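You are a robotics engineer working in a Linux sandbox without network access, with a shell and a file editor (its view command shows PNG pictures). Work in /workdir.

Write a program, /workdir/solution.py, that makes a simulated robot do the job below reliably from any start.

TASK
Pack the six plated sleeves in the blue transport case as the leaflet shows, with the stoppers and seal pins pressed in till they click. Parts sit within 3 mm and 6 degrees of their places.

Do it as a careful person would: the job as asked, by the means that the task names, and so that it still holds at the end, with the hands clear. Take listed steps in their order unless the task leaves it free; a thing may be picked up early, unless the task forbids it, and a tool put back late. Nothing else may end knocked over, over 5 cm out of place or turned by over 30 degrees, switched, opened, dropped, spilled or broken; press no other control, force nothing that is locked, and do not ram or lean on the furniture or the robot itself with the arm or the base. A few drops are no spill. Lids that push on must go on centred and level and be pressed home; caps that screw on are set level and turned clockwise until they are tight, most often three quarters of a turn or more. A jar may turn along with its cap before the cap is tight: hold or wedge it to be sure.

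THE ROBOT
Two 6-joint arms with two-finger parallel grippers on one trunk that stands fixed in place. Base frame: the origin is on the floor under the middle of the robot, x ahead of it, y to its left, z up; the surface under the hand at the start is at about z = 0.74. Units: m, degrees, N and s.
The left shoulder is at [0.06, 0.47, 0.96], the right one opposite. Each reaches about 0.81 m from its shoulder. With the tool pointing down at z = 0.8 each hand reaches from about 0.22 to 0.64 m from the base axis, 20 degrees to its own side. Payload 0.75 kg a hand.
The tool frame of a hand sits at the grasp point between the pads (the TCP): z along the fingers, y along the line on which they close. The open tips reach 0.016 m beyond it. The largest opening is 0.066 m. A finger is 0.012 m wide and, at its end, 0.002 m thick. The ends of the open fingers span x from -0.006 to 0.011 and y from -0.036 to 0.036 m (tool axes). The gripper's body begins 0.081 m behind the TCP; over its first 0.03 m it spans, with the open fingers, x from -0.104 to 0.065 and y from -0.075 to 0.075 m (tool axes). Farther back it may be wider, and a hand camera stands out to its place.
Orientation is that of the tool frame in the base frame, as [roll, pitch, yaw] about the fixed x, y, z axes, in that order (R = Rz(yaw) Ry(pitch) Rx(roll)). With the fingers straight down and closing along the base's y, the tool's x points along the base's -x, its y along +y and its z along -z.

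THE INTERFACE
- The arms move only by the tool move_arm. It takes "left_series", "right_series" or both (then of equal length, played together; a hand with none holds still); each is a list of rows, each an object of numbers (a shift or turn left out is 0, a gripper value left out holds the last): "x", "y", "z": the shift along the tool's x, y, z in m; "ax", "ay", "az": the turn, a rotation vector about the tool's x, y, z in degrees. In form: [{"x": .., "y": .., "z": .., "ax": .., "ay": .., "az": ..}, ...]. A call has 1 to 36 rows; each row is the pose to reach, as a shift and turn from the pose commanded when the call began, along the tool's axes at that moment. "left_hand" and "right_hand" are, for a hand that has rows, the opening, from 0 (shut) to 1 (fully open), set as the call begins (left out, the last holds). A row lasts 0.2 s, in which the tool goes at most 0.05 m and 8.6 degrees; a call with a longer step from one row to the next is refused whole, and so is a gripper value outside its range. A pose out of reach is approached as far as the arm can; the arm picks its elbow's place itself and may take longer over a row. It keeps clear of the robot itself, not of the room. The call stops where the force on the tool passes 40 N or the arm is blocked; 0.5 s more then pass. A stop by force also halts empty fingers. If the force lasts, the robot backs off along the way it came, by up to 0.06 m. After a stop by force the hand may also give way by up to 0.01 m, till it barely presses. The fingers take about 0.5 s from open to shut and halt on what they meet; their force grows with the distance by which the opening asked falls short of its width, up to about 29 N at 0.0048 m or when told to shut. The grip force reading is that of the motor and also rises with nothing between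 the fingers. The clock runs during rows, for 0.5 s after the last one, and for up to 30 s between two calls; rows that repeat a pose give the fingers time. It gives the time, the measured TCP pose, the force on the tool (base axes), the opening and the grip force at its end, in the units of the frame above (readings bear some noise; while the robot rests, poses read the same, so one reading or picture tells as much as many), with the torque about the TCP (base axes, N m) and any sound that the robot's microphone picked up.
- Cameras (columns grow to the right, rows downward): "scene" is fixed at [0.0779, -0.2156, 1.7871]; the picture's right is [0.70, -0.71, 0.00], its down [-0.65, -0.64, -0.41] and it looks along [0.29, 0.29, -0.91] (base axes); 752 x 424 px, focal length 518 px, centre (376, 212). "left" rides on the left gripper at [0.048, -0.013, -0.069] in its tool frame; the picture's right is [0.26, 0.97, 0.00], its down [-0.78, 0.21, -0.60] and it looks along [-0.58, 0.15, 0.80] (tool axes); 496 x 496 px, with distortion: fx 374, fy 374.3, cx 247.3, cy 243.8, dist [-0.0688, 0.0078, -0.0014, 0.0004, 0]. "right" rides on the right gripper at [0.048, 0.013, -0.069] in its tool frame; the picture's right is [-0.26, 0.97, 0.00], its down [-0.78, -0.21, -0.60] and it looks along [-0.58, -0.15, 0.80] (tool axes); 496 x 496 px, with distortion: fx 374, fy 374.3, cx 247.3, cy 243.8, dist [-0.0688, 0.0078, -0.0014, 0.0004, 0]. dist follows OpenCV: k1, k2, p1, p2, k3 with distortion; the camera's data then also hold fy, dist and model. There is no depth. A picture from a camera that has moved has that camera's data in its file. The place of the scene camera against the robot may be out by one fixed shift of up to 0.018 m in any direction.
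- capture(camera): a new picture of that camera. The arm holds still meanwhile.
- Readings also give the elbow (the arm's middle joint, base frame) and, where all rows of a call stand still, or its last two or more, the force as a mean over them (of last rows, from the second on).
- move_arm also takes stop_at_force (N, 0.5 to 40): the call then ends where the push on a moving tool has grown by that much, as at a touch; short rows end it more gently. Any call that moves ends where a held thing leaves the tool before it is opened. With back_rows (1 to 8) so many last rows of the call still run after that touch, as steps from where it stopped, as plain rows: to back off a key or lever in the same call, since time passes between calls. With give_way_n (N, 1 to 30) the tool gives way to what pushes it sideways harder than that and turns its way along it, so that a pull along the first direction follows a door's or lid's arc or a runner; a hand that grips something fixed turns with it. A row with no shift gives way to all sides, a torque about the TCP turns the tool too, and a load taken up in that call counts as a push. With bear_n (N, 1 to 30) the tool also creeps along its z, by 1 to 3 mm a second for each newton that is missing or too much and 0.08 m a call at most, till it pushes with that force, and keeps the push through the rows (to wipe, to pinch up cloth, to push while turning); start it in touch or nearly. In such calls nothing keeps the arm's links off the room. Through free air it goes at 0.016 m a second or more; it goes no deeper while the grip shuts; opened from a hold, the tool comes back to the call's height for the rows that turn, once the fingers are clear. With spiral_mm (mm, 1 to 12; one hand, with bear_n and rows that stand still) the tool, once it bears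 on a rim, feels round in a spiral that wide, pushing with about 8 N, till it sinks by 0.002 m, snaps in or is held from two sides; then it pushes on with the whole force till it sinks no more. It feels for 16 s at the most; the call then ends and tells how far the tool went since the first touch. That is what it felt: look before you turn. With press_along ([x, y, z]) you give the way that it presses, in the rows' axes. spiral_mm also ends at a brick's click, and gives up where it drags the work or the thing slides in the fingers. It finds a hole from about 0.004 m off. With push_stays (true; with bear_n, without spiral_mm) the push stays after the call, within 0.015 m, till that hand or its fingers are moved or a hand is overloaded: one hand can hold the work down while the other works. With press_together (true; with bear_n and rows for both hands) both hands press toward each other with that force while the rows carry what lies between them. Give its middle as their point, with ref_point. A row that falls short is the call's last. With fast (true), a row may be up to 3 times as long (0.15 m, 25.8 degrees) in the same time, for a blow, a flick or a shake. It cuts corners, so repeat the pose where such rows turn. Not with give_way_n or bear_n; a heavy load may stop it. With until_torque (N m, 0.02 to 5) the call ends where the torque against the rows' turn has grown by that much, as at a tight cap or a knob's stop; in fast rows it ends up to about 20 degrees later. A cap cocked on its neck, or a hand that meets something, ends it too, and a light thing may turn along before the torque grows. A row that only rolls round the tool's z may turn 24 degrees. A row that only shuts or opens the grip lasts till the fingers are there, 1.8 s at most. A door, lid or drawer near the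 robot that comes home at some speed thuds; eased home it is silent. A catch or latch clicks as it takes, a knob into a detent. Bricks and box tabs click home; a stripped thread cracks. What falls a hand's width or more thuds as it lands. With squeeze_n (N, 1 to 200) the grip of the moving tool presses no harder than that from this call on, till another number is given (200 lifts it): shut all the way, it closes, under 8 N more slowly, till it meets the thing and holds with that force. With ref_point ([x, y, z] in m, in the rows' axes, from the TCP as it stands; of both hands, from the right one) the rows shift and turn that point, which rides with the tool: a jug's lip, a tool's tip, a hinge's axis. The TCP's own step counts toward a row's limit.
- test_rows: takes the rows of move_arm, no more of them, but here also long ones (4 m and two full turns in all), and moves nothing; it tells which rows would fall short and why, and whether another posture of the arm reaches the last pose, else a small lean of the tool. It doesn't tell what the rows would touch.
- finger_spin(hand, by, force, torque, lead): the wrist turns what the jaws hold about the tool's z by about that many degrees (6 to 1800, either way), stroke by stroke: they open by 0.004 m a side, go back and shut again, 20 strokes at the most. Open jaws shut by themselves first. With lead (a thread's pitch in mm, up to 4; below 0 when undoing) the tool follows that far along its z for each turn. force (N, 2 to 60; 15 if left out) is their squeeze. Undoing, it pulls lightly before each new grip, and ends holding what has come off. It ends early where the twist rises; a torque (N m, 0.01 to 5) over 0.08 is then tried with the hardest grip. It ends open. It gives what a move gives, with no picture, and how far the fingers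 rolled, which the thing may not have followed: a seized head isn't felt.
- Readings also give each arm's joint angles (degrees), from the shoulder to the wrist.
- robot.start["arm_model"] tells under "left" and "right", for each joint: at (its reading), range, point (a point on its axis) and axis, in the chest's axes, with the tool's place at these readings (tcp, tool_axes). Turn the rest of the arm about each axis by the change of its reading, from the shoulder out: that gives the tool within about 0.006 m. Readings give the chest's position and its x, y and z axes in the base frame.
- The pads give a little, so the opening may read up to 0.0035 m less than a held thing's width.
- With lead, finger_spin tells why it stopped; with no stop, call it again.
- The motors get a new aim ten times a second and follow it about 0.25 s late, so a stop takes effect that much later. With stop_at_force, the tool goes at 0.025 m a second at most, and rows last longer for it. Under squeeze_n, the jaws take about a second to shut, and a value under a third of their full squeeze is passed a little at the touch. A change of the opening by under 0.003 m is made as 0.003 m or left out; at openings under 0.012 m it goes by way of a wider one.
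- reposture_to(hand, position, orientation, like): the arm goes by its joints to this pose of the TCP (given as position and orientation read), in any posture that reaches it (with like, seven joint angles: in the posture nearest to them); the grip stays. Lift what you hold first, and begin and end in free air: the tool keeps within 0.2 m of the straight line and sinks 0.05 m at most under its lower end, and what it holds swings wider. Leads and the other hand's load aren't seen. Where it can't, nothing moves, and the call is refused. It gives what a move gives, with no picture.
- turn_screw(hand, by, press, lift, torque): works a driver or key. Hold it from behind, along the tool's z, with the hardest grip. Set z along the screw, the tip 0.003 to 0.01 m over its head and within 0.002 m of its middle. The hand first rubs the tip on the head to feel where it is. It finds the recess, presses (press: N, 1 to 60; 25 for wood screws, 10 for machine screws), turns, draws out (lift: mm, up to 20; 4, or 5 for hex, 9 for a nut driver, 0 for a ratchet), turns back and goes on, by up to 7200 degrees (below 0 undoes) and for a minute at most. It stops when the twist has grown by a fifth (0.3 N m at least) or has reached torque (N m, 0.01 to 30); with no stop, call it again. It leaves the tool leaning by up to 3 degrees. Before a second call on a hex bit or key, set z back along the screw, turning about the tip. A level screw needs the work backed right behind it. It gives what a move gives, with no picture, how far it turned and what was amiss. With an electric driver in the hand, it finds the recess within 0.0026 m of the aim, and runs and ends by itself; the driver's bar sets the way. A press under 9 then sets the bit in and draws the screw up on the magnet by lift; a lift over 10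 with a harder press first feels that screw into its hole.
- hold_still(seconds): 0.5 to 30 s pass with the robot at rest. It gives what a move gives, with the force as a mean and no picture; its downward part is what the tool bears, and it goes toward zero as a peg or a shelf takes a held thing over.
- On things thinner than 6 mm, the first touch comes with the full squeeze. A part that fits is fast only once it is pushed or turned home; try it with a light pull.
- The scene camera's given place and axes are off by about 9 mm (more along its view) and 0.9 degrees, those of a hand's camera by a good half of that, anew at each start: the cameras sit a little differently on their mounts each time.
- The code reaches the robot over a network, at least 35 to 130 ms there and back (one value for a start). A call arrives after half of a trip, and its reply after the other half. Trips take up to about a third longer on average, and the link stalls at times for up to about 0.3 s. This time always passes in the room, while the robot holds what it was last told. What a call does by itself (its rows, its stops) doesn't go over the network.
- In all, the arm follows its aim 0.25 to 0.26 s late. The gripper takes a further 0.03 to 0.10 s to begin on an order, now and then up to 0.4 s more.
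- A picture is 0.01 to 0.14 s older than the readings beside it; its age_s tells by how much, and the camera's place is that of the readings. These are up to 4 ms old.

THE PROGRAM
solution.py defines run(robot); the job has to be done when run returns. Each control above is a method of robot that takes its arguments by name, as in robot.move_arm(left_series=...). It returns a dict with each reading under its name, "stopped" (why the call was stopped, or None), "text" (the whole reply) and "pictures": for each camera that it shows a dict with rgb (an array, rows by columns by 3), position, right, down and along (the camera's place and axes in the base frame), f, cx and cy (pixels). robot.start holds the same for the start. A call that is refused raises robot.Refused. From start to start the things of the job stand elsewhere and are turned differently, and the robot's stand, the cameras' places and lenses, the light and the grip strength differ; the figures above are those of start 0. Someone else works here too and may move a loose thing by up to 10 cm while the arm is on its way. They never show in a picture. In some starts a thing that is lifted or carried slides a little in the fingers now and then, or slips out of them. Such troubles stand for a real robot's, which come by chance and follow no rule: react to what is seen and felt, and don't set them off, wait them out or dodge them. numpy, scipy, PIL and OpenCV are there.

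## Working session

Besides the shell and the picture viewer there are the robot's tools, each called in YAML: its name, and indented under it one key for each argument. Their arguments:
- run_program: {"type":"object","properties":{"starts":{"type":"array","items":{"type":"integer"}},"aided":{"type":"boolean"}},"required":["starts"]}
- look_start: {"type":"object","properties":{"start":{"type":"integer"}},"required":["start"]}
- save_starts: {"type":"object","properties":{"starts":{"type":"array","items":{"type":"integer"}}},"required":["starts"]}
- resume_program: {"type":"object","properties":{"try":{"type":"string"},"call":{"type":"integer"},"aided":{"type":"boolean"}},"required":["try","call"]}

Start 0 reads:
time_s: 0.0
left_position: [0.4609, 0.3119, 1.002]
left_orientation: [179.6, -0.8, 179.8]
left_ft_force: [-0.2, -0.8, -0.2]
left_moment: [-0.02, -0.01, -0.01]
left_grip_width: 0.0661
left_grasp_force: 0.0
left_joint angles: [21.6, 15.2, 0.0, 81.0, -0.1, 84.8, 21.3]
left_elbow: [0.1859, 0.4198, 1.2341]
right_position: [0.3346, -0.1109, 1.0107]
right_orientation: [-179.2, -0.6, -179.8]
right_ft_force: [-0.3, 0.3, -0.2]
right_moment: [0.02, 0.0, 0.01]
right_grip_width: 0.0661
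right_grasp_force: 0.1
right_joint angles: [52.6, 19.4, 0.0, 73.0, 0.1, 88.6, 52.3]
right_elbow: [0.155, -0.346, 1.2231]
chest position: [0.0001, 0.0001, 0.9599]
chest axes: [[1.0, 0.0, 0.0], [0.0, 1.0, 0.0], [0.0, 0.0, 1.0]]
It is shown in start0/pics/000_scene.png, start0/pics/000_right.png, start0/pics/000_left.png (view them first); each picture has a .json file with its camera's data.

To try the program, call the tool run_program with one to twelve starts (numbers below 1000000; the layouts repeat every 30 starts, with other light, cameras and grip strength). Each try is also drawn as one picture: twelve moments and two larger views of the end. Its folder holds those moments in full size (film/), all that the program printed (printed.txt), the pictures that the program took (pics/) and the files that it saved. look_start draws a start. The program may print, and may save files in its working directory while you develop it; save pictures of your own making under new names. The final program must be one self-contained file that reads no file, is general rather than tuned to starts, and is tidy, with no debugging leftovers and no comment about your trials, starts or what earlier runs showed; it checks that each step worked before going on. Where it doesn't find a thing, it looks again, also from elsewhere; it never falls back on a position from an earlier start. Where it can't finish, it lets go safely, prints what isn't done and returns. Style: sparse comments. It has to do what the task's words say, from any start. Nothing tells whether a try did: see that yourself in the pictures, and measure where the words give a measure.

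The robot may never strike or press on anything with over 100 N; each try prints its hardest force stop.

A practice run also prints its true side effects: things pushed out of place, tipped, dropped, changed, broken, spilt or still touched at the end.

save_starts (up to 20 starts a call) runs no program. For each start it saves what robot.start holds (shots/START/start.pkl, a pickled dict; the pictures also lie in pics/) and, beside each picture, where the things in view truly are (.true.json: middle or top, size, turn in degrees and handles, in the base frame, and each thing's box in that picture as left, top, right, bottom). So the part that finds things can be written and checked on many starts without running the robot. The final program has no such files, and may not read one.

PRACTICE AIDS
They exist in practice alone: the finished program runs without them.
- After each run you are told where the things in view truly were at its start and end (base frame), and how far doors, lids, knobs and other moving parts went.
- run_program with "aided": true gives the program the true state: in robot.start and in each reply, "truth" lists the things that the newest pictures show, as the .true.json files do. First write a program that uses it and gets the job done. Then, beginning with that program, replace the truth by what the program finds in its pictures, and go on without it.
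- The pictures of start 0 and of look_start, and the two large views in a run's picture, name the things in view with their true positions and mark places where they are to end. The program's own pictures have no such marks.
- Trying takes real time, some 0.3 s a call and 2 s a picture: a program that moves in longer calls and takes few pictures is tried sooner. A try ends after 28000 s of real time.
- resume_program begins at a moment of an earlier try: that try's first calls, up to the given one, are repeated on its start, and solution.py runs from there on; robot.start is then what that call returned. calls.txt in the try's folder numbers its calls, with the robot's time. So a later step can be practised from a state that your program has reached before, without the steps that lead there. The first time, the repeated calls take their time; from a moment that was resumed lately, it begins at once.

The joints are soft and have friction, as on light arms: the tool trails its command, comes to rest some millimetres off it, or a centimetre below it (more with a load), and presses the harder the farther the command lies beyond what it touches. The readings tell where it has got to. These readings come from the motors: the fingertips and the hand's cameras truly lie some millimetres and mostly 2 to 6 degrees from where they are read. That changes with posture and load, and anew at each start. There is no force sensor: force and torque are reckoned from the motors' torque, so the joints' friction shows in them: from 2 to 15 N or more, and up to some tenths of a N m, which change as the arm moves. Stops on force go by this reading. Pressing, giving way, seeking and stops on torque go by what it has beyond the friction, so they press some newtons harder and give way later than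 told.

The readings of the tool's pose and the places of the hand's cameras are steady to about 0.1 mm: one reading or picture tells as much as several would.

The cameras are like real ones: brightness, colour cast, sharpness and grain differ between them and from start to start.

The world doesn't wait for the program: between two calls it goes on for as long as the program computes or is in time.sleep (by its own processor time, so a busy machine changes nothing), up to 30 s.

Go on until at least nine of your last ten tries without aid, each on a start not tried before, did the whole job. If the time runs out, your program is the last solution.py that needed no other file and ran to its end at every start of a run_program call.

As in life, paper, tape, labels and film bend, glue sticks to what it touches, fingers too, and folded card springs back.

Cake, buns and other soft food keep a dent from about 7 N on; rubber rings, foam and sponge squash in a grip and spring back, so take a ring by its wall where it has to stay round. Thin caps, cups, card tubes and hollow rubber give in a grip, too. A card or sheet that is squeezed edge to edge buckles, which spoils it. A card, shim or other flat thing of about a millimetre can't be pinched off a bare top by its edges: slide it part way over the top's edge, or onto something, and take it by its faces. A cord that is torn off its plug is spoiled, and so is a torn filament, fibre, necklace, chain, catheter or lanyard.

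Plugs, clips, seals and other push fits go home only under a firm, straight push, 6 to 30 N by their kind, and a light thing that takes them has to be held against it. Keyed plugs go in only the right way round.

```bash
cd /workdir; ls -laR . | head -50; cat start0/pics/*.json; nproc; python3 -c "import cv2,scipy,numpy;print(cv2.__version__,scipy.__version__,numpy.__version__)"
```

```text
.:
total 16
drwxr-xr-x  4 agent agent 4096 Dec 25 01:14 .
drwxr-xr-x 22 root  root  4096 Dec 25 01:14 ..
drwxr-xr-x  2 agent agent 4096 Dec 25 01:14 pics
drwxr-xr-x  3 agent agent 4096 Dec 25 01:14 start0

./pics:
total 8
drwxr-xr-x 2 agent agent 4096 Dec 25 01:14 .
drwxr-xr-x 4 agent agent 4096 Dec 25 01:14 ..

./start0:
total 12
drwxr-xr-x 3 agent agent 4096 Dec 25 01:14 .
drwxr-xr-x 4 agent agent 4096 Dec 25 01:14 ..
drwxr-xr-x 2 agent agent 4096 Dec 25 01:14 pics

./start0/pics:
total 1224
drwxr-xr-x 2 agent agent   4096 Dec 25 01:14 .
drwxr-xr-x 3 agent agent   4096 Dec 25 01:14 ..
-rw-r--r-- 1 agent agent    276 Jan  1  1970 000_left.json
-rw-r--r-- 1 agent agent 343103 Jan  1  1970 000_left.png
-rw-r--r-- 1 agent agent    278 Jan  1  1970 000_right.json
-rw-r--r-- 1 agent agent 335520 Jan  1  1970 000_right.png
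-rw-r--r-- 1 agent agent    199 Jan  1  1970 000_scene.json
-rw-r--r-- 1 agent agent 550561 Jan  1  1970 000_scene.png
{"position": [0.4145, 0.2991, 1.0721], "right": [-0.2524, 0.9676, 0.0108], "down": [0.785, 0.1982, 0.5869], "along": [0.5657, 0.1566, -0.8095], "f": 374.0, "cx": 247.3, "cy": 243.8, "fy": 374.3, "dist": [-0.0688, 0.0078, -0.0014, 0.0004, 0], "model": "radial", "age_s": 0.023}{"position": [0.2875, -0.0962, 1.0813], "right": [0.2527, 0.9674, -0.0155], "down": [0.7827, -0.195, 0.5912], "along": [0.5689, -0.1615, -0.8064], "f": 374.0, "cx": 247.3, "cy": 243.8, "fy": 374.3, "dist": [-0.0688, 0.0078, -0.0014, 0.0004, 0], "model": "radial", "age_s": 0.03}{"position": [0.0779, -0.2156, 1.7871], "right": [0.7047, -0.7095, 0.0], "down": [-0.6469, -0.6426, -0.4106], "along": [0.2913, 0.2894, -0.9118], "f": 518.3, "cx": 376.0, "cy": 212.0, "age_s": 0.013}2
4.12.0 1.16.1 2.3.5
```

View /workdir/start0/pics/000_scene.png

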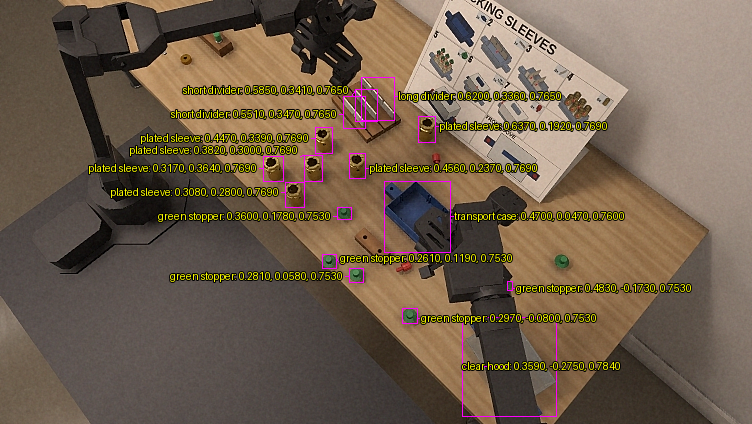

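View /workdir/start0/pics/000_right.png

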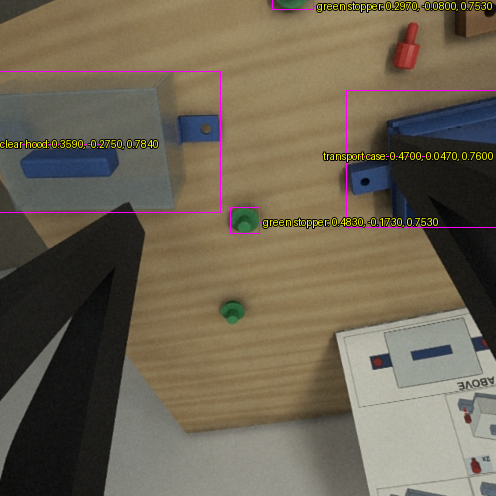

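View /workdir/start0/pics/000_left.png

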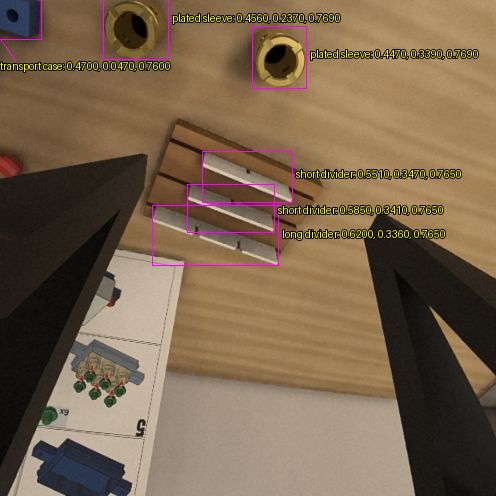

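save_starts:
  starts: [0,1,2,3,4,5,6,7,8,9,10,11,12,13,14,15,16,17,18,19]

```text
shots/0: start.pkl, pics/000_scene.true.json, pics/000_right.true.json, pics/000_left.true.json
shots/1: start.pkl, pics/000_scene.true.json, pics/000_right.true.json, pics/000_left.true.json
shots/2: start.pkl, pics/000_scene.true.json, pics/000_right.true.json, pics/000_left.true.json
shots/3: start.pkl, pics/000_scene.true.json, pics/000_right.true.json, pics/000_left.true.json
shots/4: start.pkl, pics/000_scene.true.json, pics/000_right.true.json, pics/000_left.true.json
shots/5: start.pkl, pics/000_scene.true.json, pics/000_right.true.json, pics/000_left.true.json
shots/6: start.pkl, pics/000_scene.true.json, pics/000_right.true.json, pics/000_left.true.json
shots/7: start.pkl, pics/000_scene.true.json, pics/000_right.true.json, pics/000_left.true.json
shots/8: start.pkl, pics/000_scene.true.json, pics/000_right.true.json, pics/000_left.true.json
shots/9: start.pkl, pics/000_scene.true.json, pics/000_right.true.json, pics/000_left.true.json
shots/10: start.pkl, pics/000_scene.true.json, pics/000_right.true.json, pics/000_left.true.json
shots/11: start.pkl, pics/000_scene.true.json, pics/000_right.true.json, pics/000_left.true.json
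shots/12: start.pkl, pics/000_scene.true.json, pics/000_right.true.json, pics/000_left.true.json
shots/13: start.pkl, pics/000_scene.true.json, pics/000_right.true.json, pics/000_left.true.json
shots/14: start.pkl, pics/000_scene.true.json, pics/000_right.true.json, pics/000_left.true.json
shots/15: start.pkl, pics/000_scene.true.json, pics/000_right.true.json, pics/000_left.true.json
shots/16: start.pkl, pics/000_scene.true.json, pics/000_right.true.json, pics/000_left.true.json
shots/17: start.pkl, pics/000_scene.true.json, pics/000_right.true.json, pics/000_left.true.json
shots/18: start.pkl, pics/000_scene.true.json, pics/000_right.true.json, pics/000_left.true.json
shots/19: start.pkl, pics/000_scene.true.json, pics/000_right.true.json, pics/000_left.true.json
```

look_start:
  start: 1

```text
time_s: 0.0
left_position: [0.2766, 0.0824, 1.0656]
left_orientation: [179.3, -0.4, 179.8]
left_ft_force: [0.0, 0.8, -0.9]
left_moment: [0.05, -0.02, 0.01]
left_grip_width: 0.066
left_grasp_force: 0.1
left_joint angles: [60.8, 18.1, 0.0, 64.6, 0.0, 98.2, 60.5]
left_elbow: [0.133, 0.3389, 1.2269]
right_position: [0.3202, -0.1481, 1.0252]
right_orientation: [-179.4, -0.4, -179.8]
right_ft_force: [0.2, -0.2, -0.7]
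right_moment: [0.01, -0.03, 0.03]
right_grip_width: 0.066
right_grasp_force: 0.1
right_joint angles: [51.1, 11.3, 0.0, 82.1, -0.1, 87.4, 50.8]
right_elbow: [0.134, -0.3791, 1.2418]
chest position: [-0.0, -0.0002, 0.9598]
chest axes: [[1.0, 0.0, 0.0], [0.0, 1.0, 0.0], [0.0, 0.0, 1.0]]
pictures: runs/002_start1/pics/000_scene.png, runs/002_start1/pics/000_right.png, runs/002_start1/pics/000_left.png
```

```bash
cd /workdir; ls shots/0 shots/0/pics; cat shots/0/pics/000_scene.true.json; echo; python3 -c "
import pickle
s=pickle.load(open('shots/0/start.pkl','rb'))
for k,v in s.items():
    if k=='pictures':
        for c,p in v.items(): print(c,{a:(b.shape if a=='rgb' else b) for a,b in p.items()})
    else: print(k,v)
"
```

```text
shots/0:
pics
start.pkl

shots/0/pics:
000_left.json
000_left.png
000_left.true.json
000_right.json
000_right.png
000_right.true.json
000_scene.json
000_scene.png
000_scene.true.json
{"time_s": 0.0, "things": [{"name": "transport case", "centre": [0.47, 0.047, 0.76], "size": [0.218, 0.101, 0.04], "yaw": -92.0, "tilt": 0, "foot_top_z": [0.74, 0.78], "box": [384, 181, 450, 252]}, {"name": "long divider", "centre": [0.62, 0.336, 0.765], "size": [0.131, 0.003, 0.034], "yaw": -99.0, "tilt": 0, "foot_top_z": [0.748, 0.782], "box": [361, 77, 394, 120]}, {"name": "short divider", "centre": [0.551, 0.347, 0.765], "size": [0.086, 0.003, 0.034], "yaw": -99.0, "tilt": 0, "foot_top_z": [0.748, 0.782], "box": [343, 96, 365, 128]}, {"name": "short divider", "centre": [0.585, 0.341, 0.765], "size": [0.086, 0.003, 0.034], "yaw": -99.0, "tilt": 0, "foot_top_z": [0.748, 0.782], "box": [355, 89, 377, 121]}, {"name": "plated sleeve", "centre": [0.382, 0.3, 0.769], "size": [0.034, 0.034, 0.058], "yaw": -156.0, "tilt": 0, "foot_top_z": [0.74, 0.798], "box": [304, 155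, 322, 181]}, {"name": "plated sleeve", "centre": [0.447, 0.339, 0.769], "size": [0.034, 0.034, 0.058], "yaw": 55.0, "tilt": 0, "foot_top_z": [0.74, 0.798], "box": [315, 127, 332, 153]}, {"name": "plated sleeve", "centre": [0.456, 0.237, 0.769], "size": [0.034, 0.034, 0.058], "yaw": 55.0, "tilt": 0, "foot_top_z": [0.74, 0.798], "box": [349, 153, 365, 178]}, {"name": "plated sleeve", "centre": [0.308, 0.28, 0.769], "size": [0.034, 0.034, 0.058], "yaw": -2.0, "tilt": 0, "foot_top_z": [0.74, 0.798], "box": [285, 182, 304, 207]}, {"name": "plated sleeve", "centre": [0.637, 0.192, 0.769], "size": [0.034, 0.034, 0.058], "yaw": -14.0, "tilt": 0, "foot_top_z": [0.74, 0.798], "box": [418, 116, 435, 142]}, {"name": "plated sleeve", "centre": [0.317, 0.364, 0.769], "size": [0.034, 0.034, 0.058], "yaw": -62.0, "tilt": 0, "foot_top_z": [0.74, 0.798], "box": [263, 156, 283, 181]}, {"name": "clear hood", "centre": [0.359, -0.275, 0.784], "size": [0.218, 0.1, 0.088], "yaw": -105.0, "tilt": 0, "foot_top_z": [0.74, 0.828], "box": [462, 317, 556, 416]}, {"name": "green stopper", "centre": [0.36, 0.178, 0.753], "size": [0.03, 0.03, 0.026], "yaw": -108.0, "tilt": 0, "foot_top_z": [0.74, 0.766], "box": [337, 207, 351, 219]}, {"name": "green stopper", "centre": [0.261, 0.119, 0.753], "size": [0.03, 0.03, 0.026], "yaw": -68.0, "tilt": 0, "foot_top_z": [0.74, 0.766], "box": [322, 254, 336, 268]}, {"name": "green stopper", "centre": [0.281, 0.058, 0.753], "size": [0.03, 0.03, 0.026], "yaw": -131.0, "tilt": 0, "foot_top_z": [0.74, 0.766], "box": [349, 268, 363, 282]}, {"name": "green stopper", "centre": [0.297, -0.08, 0.753], "size": [0.03, 0.03, 0.026], "yaw": 102.0, "tilt": 0, "foot_top_z": [0.74, 0.766], "box": [402, 308, 417, 323]}, {"name": "green stopper", "centre": [0.483, -0.173, 0.753], "size":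 [0.03, 0.03, 0.026], "yaw": -141.0, "tilt": 0, "foot_top_z": [0.74, 0.766], "box": [507, 281, 512, 290]}]}
stopped None
text time_s: 0.0
left_position: [0.4609, 0.3119, 1.002]
left_orientation: [179.6, -0.8, 179.8]
left_ft_force: [-0.2, -0.8, -0.2]
left_moment: [-0.02, -0.01, -0.01]
left_grip_width: 0.0661
left_grasp_force: 0.0
left_joint angles: [21.6, 15.2, 0.0, 81.0, -0.1, 84.8, 21.3]
left_elbow: [0.1859, 0.4198, 1.2341]
right_position: [0.3346, -0.1109, 1.0107]
right_orientation: [-179.2, -0.6, -179.8]
right_ft_force: [-0.3, 0.3, -0.2]
right_moment: [0.02, 0.0, 0.01]
right_grip_width: 0.0661
right_grasp_force: 0.1
right_joint angles: [52.6, 19.4, 0.0, 73.0, 0.1, 88.6, 52.3]
right_elbow: [0.155, -0.346, 1.2231]
chest position: [0.0001, 0.0001, 0.9599]
chest axes: [[1.0, 0.0, 0.0], [0.0, 1.0, 0.0], [0.0, 0.0, 1.0]]
time_s 0.0
left_position [0.4609, 0.3119, 1.002]
left_orientation [179.6, -0.8, 179.8]
left_ft_force [-0.2, -0.8, -0.2]
left_moment [-0.02, -0.01, -0.01]
left_grip_width 0.0661
left_grasp_force 0.0
left_joint angles [21.6, 15.2, 0.0, 81.0, -0.1, 84.8, 21.3]
left_elbow [0.1859, 0.4198, 1.2341]
right_position [0.3346, -0.1109, 1.0107]
right_orientation [-179.2, -0.6, -179.8]
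right_ft_force [-0.3, 0.3, -0.2]
right_moment [0.02, 0.0, 0.01]
right_grip_width 0.0661
right_grasp_force 0.1
right_joint angles [52.6, 19.4, 0.0, 73.0, 0.1, 88.6, 52.3]
right_elbow [0.155, -0.346, 1.2231]
chest position [0.0001, 0.0001, 0.9599]
chest axes [[1.0, 0.0, 0.0], [0.0, 1.0, 0.0], [0.0, 0.0, 1.0]]
scene {'position': array([ 0.0779, -0.2156,  1.7871]), 'right': array([ 0.7047, -0.7095,  0.    ]), 'down': array([-0.6469, -0.6426, -0.4106]), 'along': array([ 0.2913,  0.2894, -0.9118]), 'f': 518.3, 'cx': 376.0, 'cy': 212.0, 'age_s': 0.013, 'rgb': (424, 752, 3)}
right {'position': array([ 0.2875, -0.0962,  1.0813]), 'right': array([ 0.2527,  0.9674, -0.0155]), 'down': array([ 0.7827, -0.195 ,  0.5912]), 'along': array([ 0.5689, -0.1615, -0.8064]), 'f': 374.0, 'cx': 247.3, 'cy': 243.8, 'fy': 374.3, 'dist': array([-0.0688,  0.0078, -0.0014,  0.0004,  0.    ]), 'model': 'radial', 'age_s': 0.03, 'rgb': (496, 496, 3)}
left {'position': array([0.4145, 0.2991, 1.0721]), 'right': array([-0.2524,  0.9676,  0.0108]), 'down': array([0.785 , 0.1982, 0.5869]), 'along': array([ 0.5657,  0.1566, -0.8095]), 'f': 374.0, 'cx': 247.3, 'cy': 243.8, 'fy': 374.3, 'dist': array([-0.0688,  0.0078, -0.0014,  0.0004,  0.    ]), 'model': 'radial', 'age_s': 0.023, 'rgb': (496, 496, 3)}
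arm_model {'left': {'at': [21.56, 15.16, 0.0, 80.99, -0.06, 84.81, 21.33], 'range': [[-175.0, 175.0], [-104.0, 70.0], [0.0, 0.0], [2.0, 178.0], [-175.0, 175.0], [-105.0, 126.0], [-175.0, 175.0]], 'point': [[0.06, 0.47, -0.0481], [0.06, 0.47, 0.0], [0.06, 0.47, 0.0], [0.1864, 0.42, 0.274], [0.3714, 0.347, 0.2525], [0.4638, 0.3104, 0.2418], [0.4622, 0.3112, 0.1371]], 'axis': [[0.0, 0.0, -1.0], [0.3675, 0.93, 0.0], [0.0, 0.0, 0.0], [0.3675, 0.93, 0.0], [-0.9247, 0.3654, 0.1072], [0.3676, 0.93, 0.0011], [0.0153, -0.0072, 0.9999]], 'slides': [False, False, False, False, False, False, False], 'tcp': [0.4609, 0.3119, 0.0421], 'tool_axes': [[-0.9999, 0.0033, 0.0145], [0.0034, 1.0, 0.0072], [-0.0145, 0.0072, -0.9999]]}, 'right': {'at': [52.58, 19.38, 0.0, 73.03, 0.06, 88.61, 52.34], 'range': [[-175.0, 175.0], [-104.0, 70.0], [0.0, 0.0], [2.0, 178.0], [-175.0, 175.0], [-105.0, 126.0], [-175.0, 175.0]], 'point': [[0.06, -0.47, -0.048], [0.06, -0.47, 0.0], [0.06, -0.47, 0.0], [0.1546, -0.3463, 0.2632], [0.2761, -0.1876, 0.2549], [0.3368, -0.1083, 0.2507], [0.3356, -0.1097, 0.1459]], 'axis': [[0.0, 0.0, 1.0], [-0.7942, 0.6077, 0.0], [0.0, 0.0, 0.0], [-0.7942, 0.6077, 0.0], [0.6072, 0.7935, -0.042], [-0.7941, 0.6077, 0.0011], [-0.0117, -0.0134, -0.9998]], 'slides': [False, False, False, False, False, False, False], 'tcp': [0.3345, -0.111, 0.0509], 'tool_axes': [[-0.9999, -0.0032, 0.0109], [-0.0034, 0.9999, -0.0134], [-0.0109, -0.0134, -0.9999]]}}
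```

View /workdir/runs/002_start1/pics/000_scene.png

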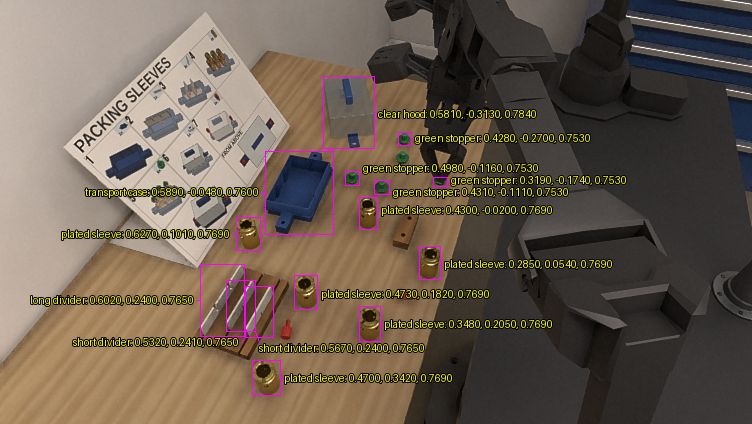

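```bash
cd /workdir; mkdir -p v; cat > sheet.py <<'E'
import sys,cv2,numpy as np
def sheet(ims,cols,out,scale=1):
    ims=[cv2.resize(i,None,fx=scale,fy=scale,interpolation=cv2.INTER_CUBIC if scale>1 else cv2.INTER_AREA) for i in ims]
    h=max(i.shape[0] for i in ims);w=max(i.shape[1] for i in ims)
    rows=(len(ims)+cols-1)//cols
    o=np.zeros((rows*h,cols*w,3),np.uint8)
    for k,i in enumerate(ims): o[k//cols*h:k//cols*h+i.shape[0],k%cols*w:k%cols*w+i.shape[1]]=i
    cv2.imwrite(out,o)
if __name__=='__main__':
    out,cols,scale=sys.argv[1],int(sys.argv[2]),float(sys.argv[3])
    sheet([cv2.imread(f) for f in sys.argv[4:]],cols,out,scale)
E
python3 sheet.py v/a.png 2 1 shots/{0,2,3,4,5,6}/pics/000_scene.png; python3 sheet.py v/b.png 2 1 shots/{7,8,9,10,11,12}/pics/000_scene.png
python3 - <<'E'
import pickle,json,glob
for i in range(20):
    s=pickle.load(open(f'/workdir/shots/{i}/start.pkl','rb'))
    p=s['pictures']['scene']; print(i,p['position'],p['along'],p['f'],s['left_position'],s['right_position'],s['chest position'], s['pictures']['left']['f'],s['pictures']['left']['rgb'].shape)
names=set()
for f in glob.glob('/workdir/shots/*/pics/*.true.json'):
    for t in json.load(open(f))['things']: names.add((t['name'],tuple(t['size']),tuple(t['foot_top_z']),tuple(t.keys())))
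for n in sorted(names):print(n)
E
```

```text
0 [ 0.0779 -0.2156  1.7871] [ 0.2913  0.2894 -0.9118] 518.3 [0.4609, 0.3119, 1.002] [0.3346, -0.1109, 1.0107] [0.0001, 0.0001, 0.9599] 374.0 (496, 496, 3)
1 [0.2148 0.5637 1.5387] [ 0.1926 -0.6052 -0.7724] 500.2 [0.2766, 0.0824, 1.0656] [0.3202, -0.1481, 1.0252] [-0.0, -0.0002, 0.9598] 374.0 (496, 496, 3)
2 [0.2789 0.0772 1.7669] [ 0.1032 -0.0248 -0.9944] 438.9 [0.4078, 0.2844, 1.0225] [0.2841, -0.0467, 1.0281] [0.0, -0.0001, 0.9599] 374.0 (496, 496, 3)
3 [ 0.2493 -0.0971  1.7795] [ 0.1802  0.1835 -0.9664] 582.5 [0.315, 0.1598, 1.0638] [0.3387, -0.0983, 1.0307] [0.0001, -0.0001, 0.9602] 374.0 (496, 496, 3)
4 [0.2974 0.2208 1.6758] [ 0.1343 -0.2872 -0.9484] 475.5 [0.276, 0.0853, 1.0798] [0.3803, -0.2378, 1.0133] [-0.0001, -0.0001, 0.9601] 374.0 (496, 496, 3)
5 [ 0.0353 -0.1753  2.1075] [ 0.2639  0.1217 -0.9569] 582.5 [0.3066, 0.1771, 1.0822] [0.3348, -0.1108, 1.0308] [0.0, -0.0001, 0.9599] 374.0 (496, 496, 3)
6 [-0.0488  0.3081  2.1853] [ 0.3484 -0.2505 -0.9033] 582.5 [0.3589, 0.6759, 1.0469] [0.3492, -0.2283, 0.9996] [0.0, 0.0001, 0.96] 374.0 (496, 496, 3)
7 [ 0.2235 -0.6495  1.3997] [ 0.2603  0.7432 -0.6164] 547.0 [0.3247, 0.2628, 1.0756] [0.2815, -0.0618, 1.0847] [-0.0001, -0.0001, 0.9601] 374.0 (496, 496, 3)
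8 [-0.3134  1.0006  1.9423] [ 0.4597 -0.5763 -0.6756] 582.5 [0.3284, 0.129, 0.9995] [0.3101, -0.169, 1.0574] [-0.0, -0.0, 0.96] 374.0 (496, 496, 3)
9 [ 0.1471 -0.0602  1.7474] [ 0.3377  0.1302 -0.9322] 579.1 [0.3604, 0.2103, 1.0308] [0.2767, -0.0815, 1.0605] [0.0, -0.0, 0.96] 374.0 (496, 496, 3)
10 [0.192  0.2935 1.7746] [ 0.2851 -0.1322 -0.9494] 475.1 [0.4331, 0.267, 0.9984] [0.3456, -0.0666, 1.0052] [-0.0, 0.0001, 0.96] 374.0 (496, 496, 3)
11 [ 0.2733 -0.3     1.7608] [ 0.1375  0.2995 -0.9442] 402.7 [0.3279, 0.1315, 1.0545] [0.3277, -0.1298, 1.0124] [-0.0, 0.0, 0.9599] 374.0 (496, 496, 3)
12 [0.1938 0.1494 1.7527] [ 0.242   0.0456 -0.9692] 505.9 [0.3318, 0.2541, 1.0243] [0.3497, -0.0472, 1.0261] [0.0, -0.0, 0.96] 374.0 (496, 496, 3)
13 [-0.0332 -0.1722  2.087 ] [ 0.3145  0.1388 -0.939 ] 582.5 [0.3689, 0.1946, 0.995] [0.3293, -0.126, 1.0042] [0.0001, 0.0, 0.9598] 374.0 (496, 496, 3)
14 [ 0.2195 -0.0839  1.8418] [ 0.104   0.1534 -0.9827] 444.4 [0.35, 0.2273, 1.0346] [0.3465, -0.0655, 1.0175] [-0.0, 0.0, 0.9599] 374.0 (496, 496, 3)
15 [ 0.2215 -0.6435  1.4411] [ 0.2779  0.6627 -0.6954] 478.5 [0.3331, 0.1171, 0.9974] [0.2728, -0.0924, 1.0812] [0.0001, 0.0, 0.96] 374.0 (496, 496, 3)
16 [0.2794 0.2483 1.823 ] [ 0.1899 -0.0914 -0.9775] 530.8 [0.3781, 0.1761, 1.0005] [0.3431, -0.0793, 0.989] [0.0001, -0.0001, 0.96] 374.0 (496, 496, 3)
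17 [ 0.2156 -0.2767  1.7961] [ 0.1204  0.2768 -0.9534] 470.7 [0.37, 0.1931, 1.0125] [0.2761, -0.083, 1.0841] [0.0001, 0.0001, 0.9601] 374.0 (496, 496, 3)
18 [ 0.1247 -0.1562  1.7321] [ 0.2819  0.24   -0.9289] 522.1 [0.3114, 0.1675, 1.0471] [0.2733, -0.0916, 1.0611] [0.0, -0.0, 0.9599] 374.0 (496, 496, 3)
19 [ 0.0959 -0.1568  1.7578] [ 0.3096  0.1799 -0.9337] 525.1 [0.3191, 0.152, 1.0507] [0.3125, -0.1649, 1.0423] [0.0001, 0.0, 0.9598] 374.0 (496, 496, 3)
('clear hood', (0.218, 0.1, 0.088), (0.74, 0.828), ('name', 'centre', 'size', 'yaw', 'tilt', 'foot_top_z'))
('clear hood', (0.218, 0.1, 0.088), (0.74, 0.828), ('name', 'centre', 'size', 'yaw', 'tilt', 'foot_top_z', 'box'))
('green stopper', (0.03, 0.03, 0.026), (0.74, 0.766), ('name', 'centre', 'size', 'yaw', 'tilt', 'foot_top_z'))
('green stopper', (0.03, 0.03, 0.026), (0.74, 0.766), ('name', 'centre', 'size', 'yaw', 'tilt', 'foot_top_z', 'box'))
('long divider', (0.131, 0.003, 0.034), (0.748, 0.782), ('name', 'centre', 'size', 'yaw', 'tilt', 'foot_top_z'))
('long divider', (0.131, 0.003, 0.034), (0.748, 0.782), ('name', 'centre', 'size', 'yaw', 'tilt', 'foot_top_z', 'box'))
('plated sleeve', (0.034, 0.034, 0.058), (0.74, 0.798), ('name', 'centre', 'size', 'yaw', 'tilt', 'foot_top_z'))
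('plated sleeve', (0.034, 0.034, 0.058), (0.74, 0.798), ('name', 'centre', 'size', 'yaw', 'tilt', 'foot_top_z', 'box'))
('short divider', (0.086, 0.003, 0.034), (0.748, 0.782), ('name', 'centre', 'size', 'yaw', 'tilt', 'foot_top_z'))
('short divider', (0.086, 0.003, 0.034), (0.748, 0.782), ('name', 'centre', 'size', 'yaw', 'tilt', 'foot_top_z', 'box'))
('transport case', (0.218, 0.101, 0.04), (0.74, 0.78), ('name', 'centre', 'size', 'yaw', 'tilt', 'foot_top_z'))
('transport case', (0.218, 0.101, 0.04), (0.74, 0.78), ('name', 'centre', 'size', 'yaw', 'tilt', 'foot_top_z', 'box'))
```

View /workdir/v/a.png

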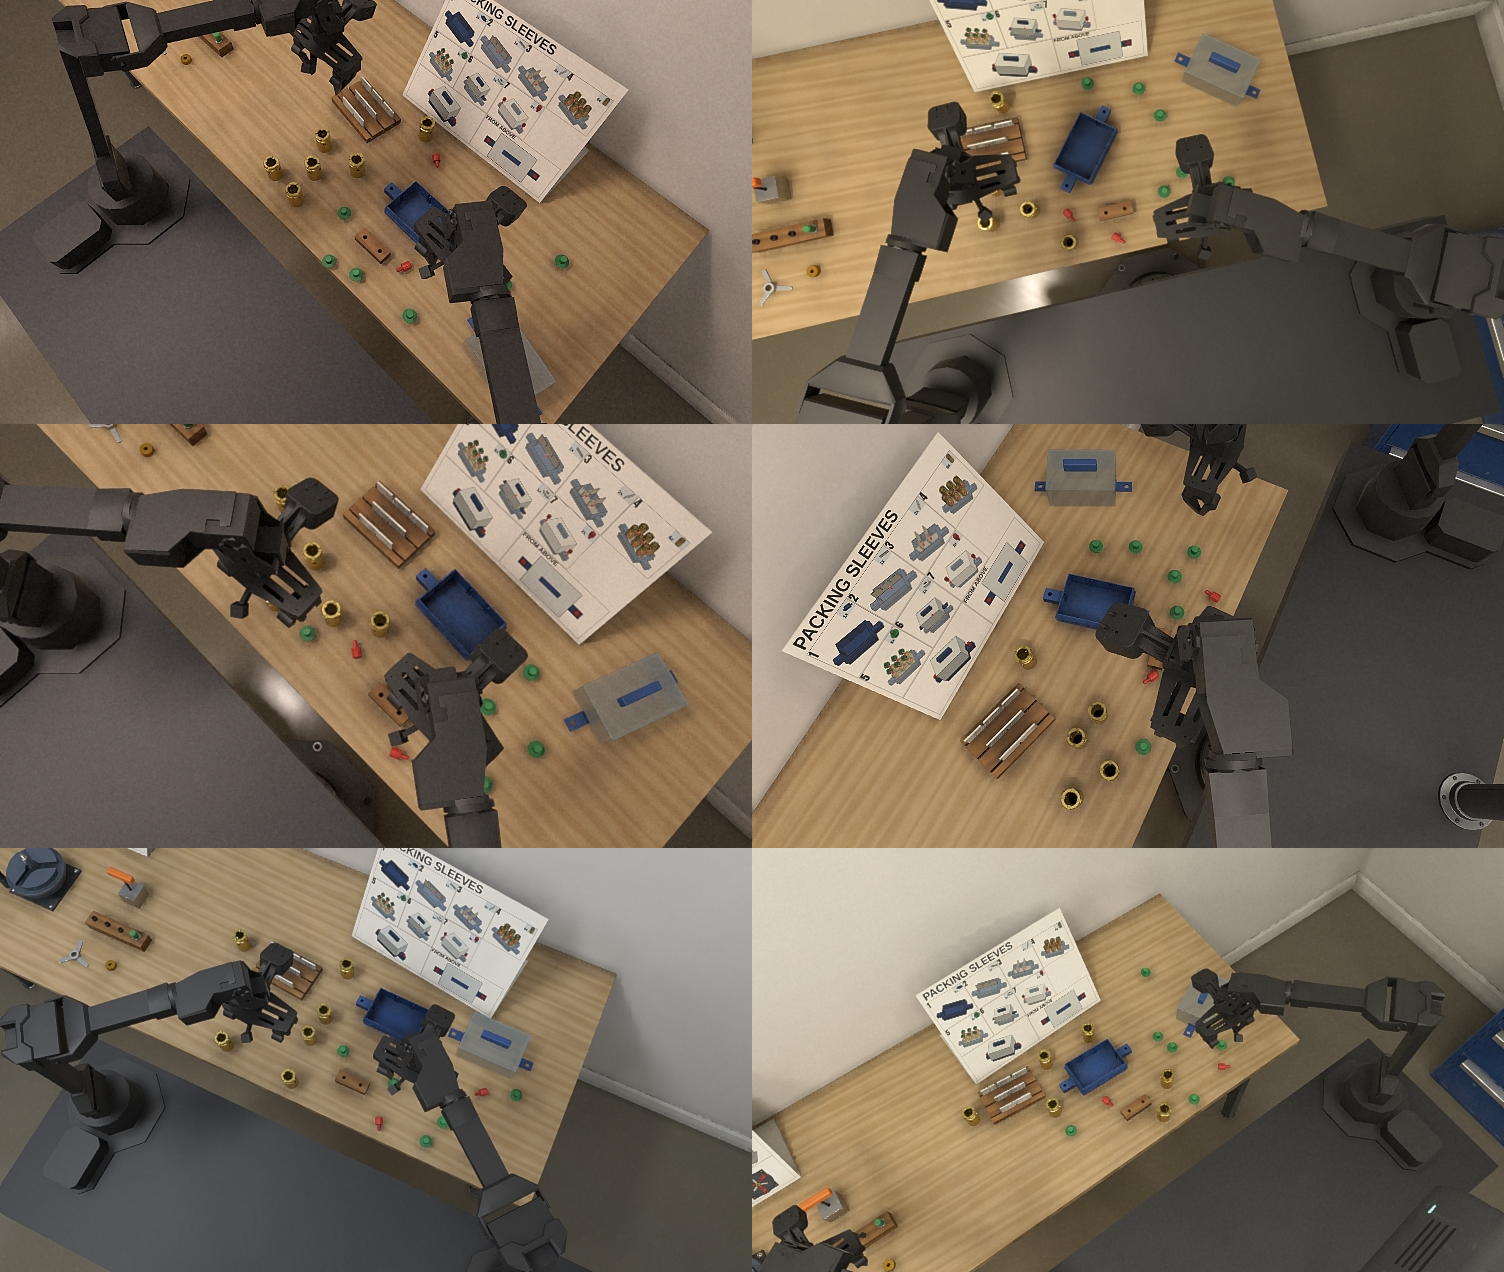

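View /workdir/v/b.png

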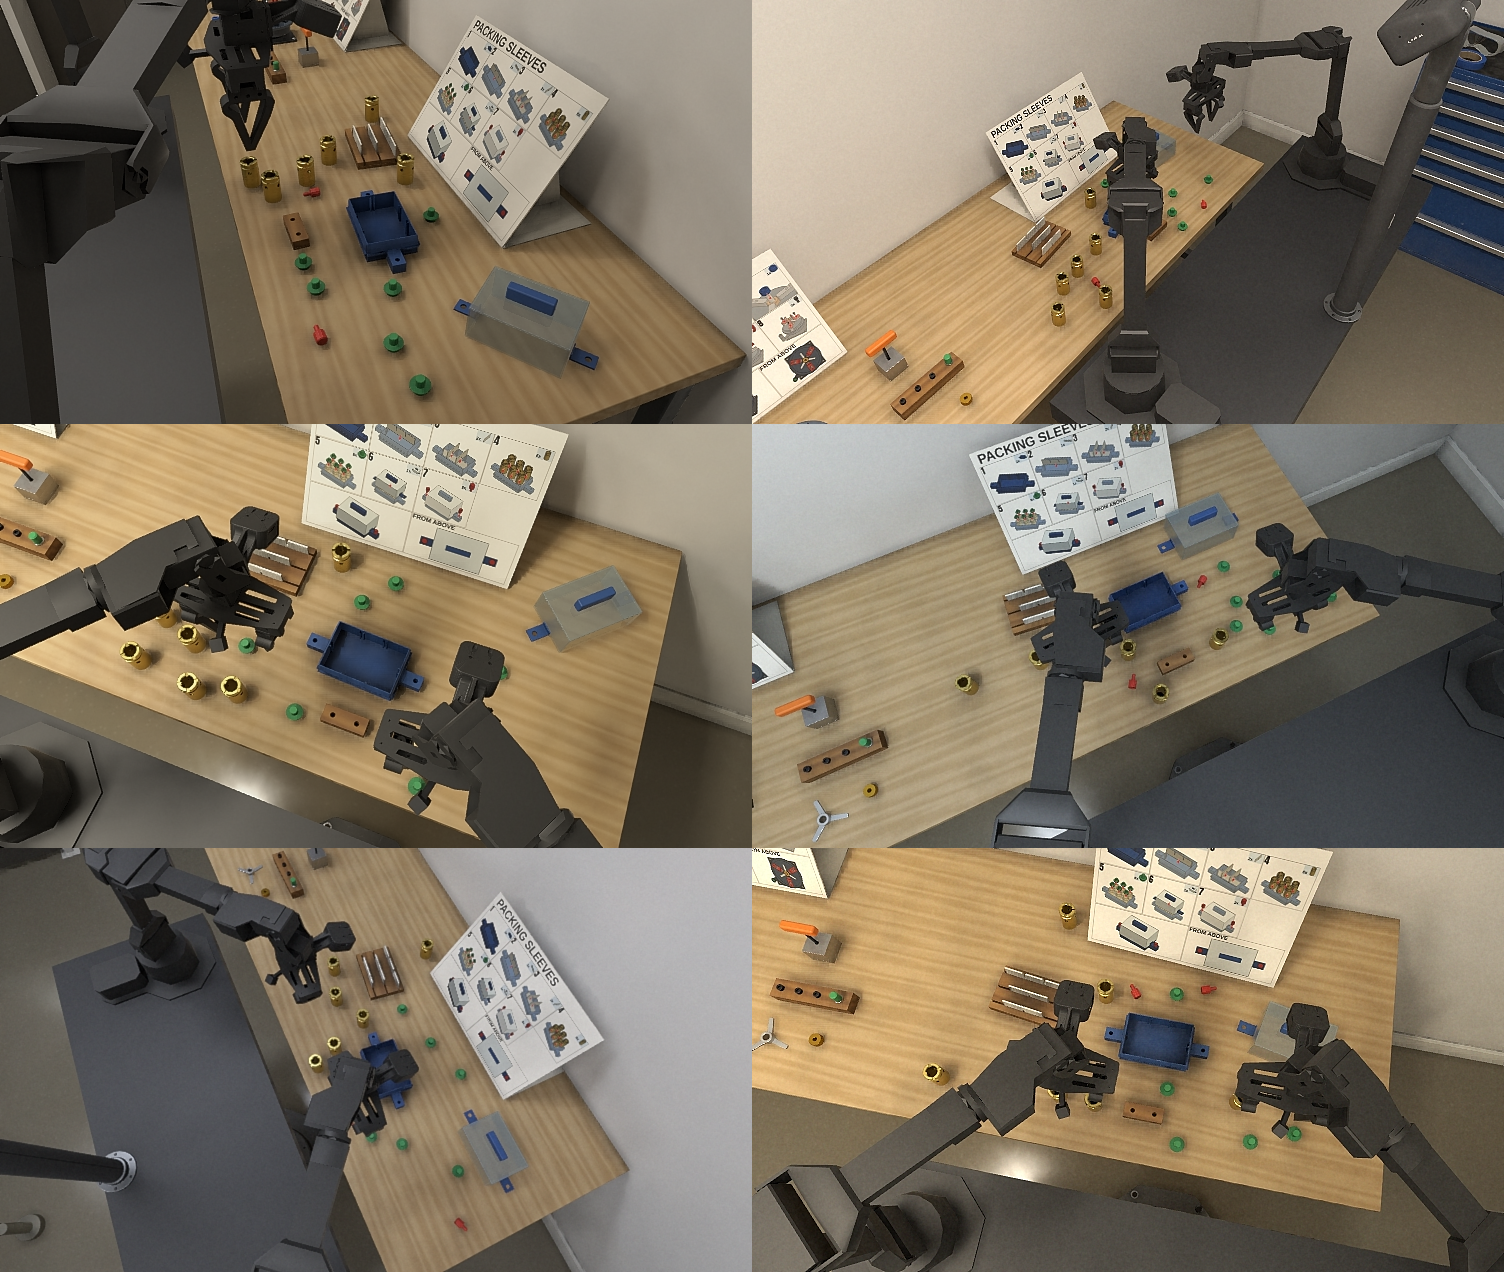

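save_starts:
  starts: [20,21,22,23,24,25,26,27,28,29]

```text
shots/20: start.pkl, pics/000_scene.true.json, pics/000_right.true.json, pics/000_left.true.json
shots/21: start.pkl, pics/000_scene.true.json, pics/000_right.true.json, pics/000_left.true.json
shots/22: start.pkl, pics/000_scene.true.json, pics/000_right.true.json, pics/000_left.true.json
shots/23: start.pkl, pics/000_scene.true.json, pics/000_right.true.json, pics/000_left.true.json
shots/24: start.pkl, pics/000_scene.true.json, pics/000_right.true.json, pics/000_left.true.json
shots/25: start.pkl, pics/000_scene.true.json, pics/000_right.true.json, pics/000_left.true.json
shots/26: start.pkl, pics/000_scene.true.json, pics/000_right.true.json, pics/000_left.true.json
shots/27: start.pkl, pics/000_scene.true.json, pics/000_right.true.json, pics/000_left.true.json
shots/28: start.pkl, pics/000_scene.true.json, pics/000_right.true.json, pics/000_left.true.json
shots/29: start.pkl, pics/000_scene.true.json, pics/000_right.true.json, pics/000_left.true.json
```

```bash
cd /workdir; python3 - <<'E'
import pickle,json,glob
for i in range(20):
    T={}
    for c in ['scene','left','right']:
        for t in json.load(open(f'/workdir/shots/{i}/pics/000_{c}.true.json'))['things']:
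            T[(t['name'],tuple(t['centre'][:2]))]=t['yaw']
    print(i,len(T))
    for n in ['transport case','long divider','short divider','clear hood','plated sleeve','green stopper']:
        print('   ',n,[(k[1],T[k]) if n in('transport case','long divider','clear hood') else k[1] for k in T if k[0]==n])
E
python3 - <<'E'
import cv2
im=cv2.imread('/workdir/shots/1/pics/000_scene.png')
cv2.imwrite('/workdir/v/a.png',cv2.resize(im[0:290,50:400],None,fx=4,fy=4,interpolation=cv2.INTER_CUBIC))
E
```

```text
0 16
    transport case [((0.47, 0.047), -92.0)]
    long divider [((0.62, 0.336), -99.0)]
    short divider [(0.551, 0.347), (0.585, 0.341)]
    clear hood [((0.359, -0.275), -105.0)]
    plated sleeve [(0.382, 0.3), (0.447, 0.339), (0.456, 0.237), (0.308, 0.28), (0.637, 0.192), (0.317, 0.364)]
    green stopper [(0.36, 0.178), (0.261, 0.119), (0.281, 0.058), (0.297, -0.08), (0.483, -0.173)]
1 16
    transport case [((0.589, -0.048), -86.0)]
    long divider [((0.602, 0.24), -91.0)]
    short divider [(0.532, 0.241), (0.567, 0.24)]
    clear hood [((0.581, -0.313), 118.0)]
    plated sleeve [(0.348, 0.205), (0.473, 0.182), (0.285, 0.054), (0.627, 0.101), (0.47, 0.342), (0.43, -0.02)]
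    green stopper [(0.431, -0.111), (0.362, -0.375), (0.319, -0.174), (0.428, -0.27), (0.498, -0.116)]
2 16
    transport case [((0.506, 0.115), -39.0)]
    long divider [((0.6, 0.33), -90.0)]
    short divider [(0.53, 0.33), (0.565, 0.33)]
    clear hood [((0.613, -0.231), -128.0)]
    plated sleeve [(0.385, 0.364), (0.477, 0.447), (0.462, 0.339), (0.653, 0.285), (0.394, 0.268), (0.302, 0.196)]
    green stopper [(0.621, -0.038), (0.404, -0.092), (0.369, -0.04), (0.546, -0.072), (0.659, 0.077)]
3 16
    transport case [((0.556, 0.004), 85.0)]
    long divider [((0.629, 0.224), -90.0)]
    short divider [(0.559, 0.224), (0.594, 0.224)]
    clear hood [((0.646, -0.305), 159.0)]
    plated sleeve [(0.418, 0.354), (0.484, 0.393), (0.337, 0.264), (0.437, 0.092), (0.444, 0.271), (0.391, 0.167)]
    green stopper [(0.336, 0.177), (0.568, -0.158), (0.468, -0.144), (0.368, -0.153), (0.473, -0.252)]
4 16
    transport case [((0.512, -0.071), -168.0)]
    long divider [((0.582, 0.214), -108.0)]
    short divider [(0.516, 0.235), (0.549, 0.224)]
    clear hood [((0.669, -0.318), 25.0)]
    plated sleeve [(0.421, 0.183), (0.583, 0.09), (0.342, 0.208), (0.29, -0.02), (0.407, 0.125), (0.381, 0.279)]
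    green stopper [(0.306, 0.142), (0.357, -0.129), (0.379, -0.27), (0.497, -0.228), (0.394, -0.2)]
5 16
    transport case [((0.545, 0.001), 88.0)]
    long divider [((0.582, 0.306), -96.0)]
    short divider [(0.513, 0.313), (0.548, 0.309)]
    clear hood [((0.57, -0.24), -90.0)]
    plated sleeve [(0.407, 0.173), (0.566, 0.447), (0.307, 0.354), (0.608, 0.168), (0.474, 0.164), (0.29, 0.165)]
    green stopper [(0.352, -0.206), (0.293, -0.187), (0.388, -0.062), (0.486, -0.338), (0.31, -0.3)]
6 16
    transport case [((0.556, 0.001), -92.0)]
    long divider [((0.658, 0.224), -95.0)]
    short divider [(0.588, 0.23), (0.623, 0.227)]
    clear hood [((0.542, -0.358), 117.0)]
    plated sleeve [(0.518, 0.158), (0.648, -0.038), (0.624, 0.343), (0.412, -0.13), (0.342, -0.067), (0.648, 0.102)]
    green stopper [(0.534, -0.192), (0.41, -0.318), (0.33, -0.157), (0.726, -0.291), (0.446, 0.153)]
7 16
    transport case [((0.498, 0.08), 85.0)]
    long divider [((0.618, 0.357), -97.0)]
    short divider [(0.548, 0.366), (0.583, 0.361)]
    clear hood [((0.615, -0.213), -52.0)]
    plated sleeve [(0.411, 0.287), (0.603, 0.22), (0.303, 0.322), (0.333, 0.257), (0.476, 0.346), (0.629, 0.492)]
    green stopper [(0.347, -0.021), (0.431, -0.248), (0.462, -0.067), (0.423, -0.169), (0.599, 0.084)]
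8 16
    transport case [((0.462, -0.029), 104.0)]
    long divider [((0.609, 0.227), -82.0)]
    short divider [(0.54, 0.217), (0.574, 0.222)]
    clear hood [((0.568, -0.297), -94.0)]
    plated sleeve [(0.574, 0.006), (0.354, 0.391), (0.436, 0.147), (0.412, 0.31), (0.423, 0.241), (0.295, 0.276)]
    green stopper [(0.4, -0.185), (0.597, -0.091), (0.352, -0.11), (0.293, -0.079), (0.347, -0.31)]
9 16
    transport case [((0.461, 0.087), -92.0)]
    long divider [((0.624, 0.329), -90.0)]
    short divider [(0.554, 0.329), (0.589, 0.329)]
    clear hood [((0.692, -0.255), -47.0)]
    plated sleeve [(0.633, 0.199), (0.323, 0.464), (0.411, 0.459), (0.308, 0.347), (0.329, 0.275), (0.386, 0.387)]
    green stopper [(0.414, 0.297), (0.627, 0.088), (0.333, 0.167), (0.568, 0.134), (0.29, -0.072)]
10 16
    transport case [((0.556, 0.083), -90.0)]
    long divider [((0.691, 0.306), -96.0)]
    short divider [(0.621, 0.313), (0.656, 0.309)]
    clear hood [((0.675, -0.123), 90.0)]
    plated sleeve [(0.344, 0.147), (0.402, -0.027), (0.479, 0.297), (0.464, 0.168), (0.54, 0.521), (0.528, 0.357)]
    green stopper [(0.47, -0.115), (0.416, -0.085), (0.563, -0.132), (0.486, -0.24), (0.379, -0.151)]
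11 16
    transport case [((0.458, -0.016), -95.0)]
    long divider [((0.606, 0.255), -98.0)]
    short divider [(0.537, 0.266), (0.572, 0.261)]
    clear hood [((0.601, -0.315), -91.0)]
    plated sleeve [(0.456, 0.325), (0.36, 0.095), (0.726, 0.264), (0.422, 0.232), (0.462, 0.138), (0.297, 0.071)]
    green stopper [(0.604, 0.002), (0.505, -0.328), (0.348, -0.16), (0.41, -0.211), (0.579, 0.127)]
12 16
    transport case [((0.5, 0.13), -90.0)]
    long divider [((0.583, 0.408), -97.0)]
    short divider [(0.513, 0.417), (0.548, 0.412)]
    clear hood [((0.554, -0.141), -101.0)]
    plated sleeve [(0.356, 0.306), (0.742, 0.372), (0.352, 0.231), (0.343, 0.553), (0.411, -0.055), (0.585, 0.255)]
    green stopper [(0.616, 0.107), (0.431, -0.153), (0.334, -0.089), (0.301, 0.053), (0.367, -0.174)]
13 16
    transport case [((0.531, 0.008), -169.0)]
    long divider [((0.586, 0.297), -89.0)]
    short divider [(0.516, 0.296), (0.551, 0.296)]
    clear hood [((0.534, -0.199), -50.0)]
    plated sleeve [(0.318, 0.184), (0.29, 0.005), (0.679, 0.285), (0.369, -0.071), (0.437, 0.352), (0.442, 0.196)]
    green stopper [(0.302, -0.087), (0.314, -0.178), (0.576, -0.394), (0.266, -0.178), (0.415, -0.378)]
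14 16
    transport case [((0.538, 0.028), 22.0)]
    long divider [((0.603, 0.249), -94.0)]
    short divider [(0.534, 0.254), (0.568, 0.251)]
    clear hood [((0.555, -0.289), 85.0)]
    plated sleeve [(0.319, 0.418), (0.378, 0.261), (0.289, 0.233), (0.413, 0.375), (0.294, 0.337), (0.603, 0.411)]
    green stopper [(0.5, -0.118), (0.569, -0.129), (0.376, -0.372), (0.355, -0.308), (0.376, -0.061)]
15 16
    transport case [((0.527, 0.06), 155.0)]
    long divider [((0.535, 0.319), -87.0)]
    short divider [(0.465, 0.316), (0.5, 0.318)]
    clear hood [((0.556, -0.307), 18.0)]
    plated sleeve [(0.284, 0.177), (0.307, -0.078), (0.38, 0.234), (0.3, 0.431), (0.351, 0.116), (0.375, 0.37)]
    green stopper [(0.366, -0.323), (0.378, -0.173), (0.485, -0.108), (0.48, -0.189), (0.372, -0.08)]
16 16
    transport case [((0.619, 0.07), 94.0)]
    long divider [((0.648, 0.441), -71.0)]
    short divider [(0.581, 0.418), (0.615, 0.429)]
    clear hood [((0.67, -0.195), -96.0)]
    plated sleeve [(0.484, -0.069), (0.432, 0.405), (0.493, 0.399), (0.359, 0.343), (0.461, 0.236), (0.479, 0.172)]
    green stopper [(0.463, -0.156), (0.348, 0.081), (0.46, 0.012), (0.497, 0.068), (0.55, 0.239)]
17 16
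    transport case [((0.564, -0.037), -51.0)]
    long divider [((0.588, 0.221), -64.0)]
    short divider [(0.525, 0.191), (0.556, 0.206)]
    clear hood [((0.602, -0.331), 171.0)]
    plated sleeve [(0.305, 0.372), (0.464, 0.336), (0.411, 0.143), (0.317, 0.184), (0.402, 0.205), (0.384, 0.298)]
    green stopper [(0.511, -0.197), (0.419, -0.06), (0.429, -0.278), (0.319, -0.344), (0.287, 0.012)]
18 16
    transport case [((0.471, 0.046), -89.0)]
    long divider [((0.616, 0.322), -82.0)]
    short divider [(0.546, 0.312), (0.581, 0.317)]
    clear hood [((0.586, -0.257), -84.0)]
    plated sleeve [(0.372, 0.159), (0.475, 0.268), (0.361, 0.235), (0.77, 0.259), (0.353, 0.299), (0.478, 0.204)]
    green stopper [(0.408, -0.231), (0.624, 0.092), (0.32, -0.098), (0.414, -0.176), (0.298, 0.075)]
19 16
    transport case [((0.503, -0.025), -93.0)]
    long divider [((0.614, 0.238), -94.0)]
    short divider [(0.544, 0.243), (0.579, 0.241)]
    clear hood [((0.48, -0.298), 68.0)]
    plated sleeve [(0.357, 0.223), (0.465, 0.142), (0.373, 0.14), (0.456, 0.222), (0.598, 0.093), (0.689, 0.263)]
    green stopper [(0.599, -0.105), (0.357, -0.115), (0.351, -0.172), (0.406, 0.054), (0.618, -0.006)]
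```

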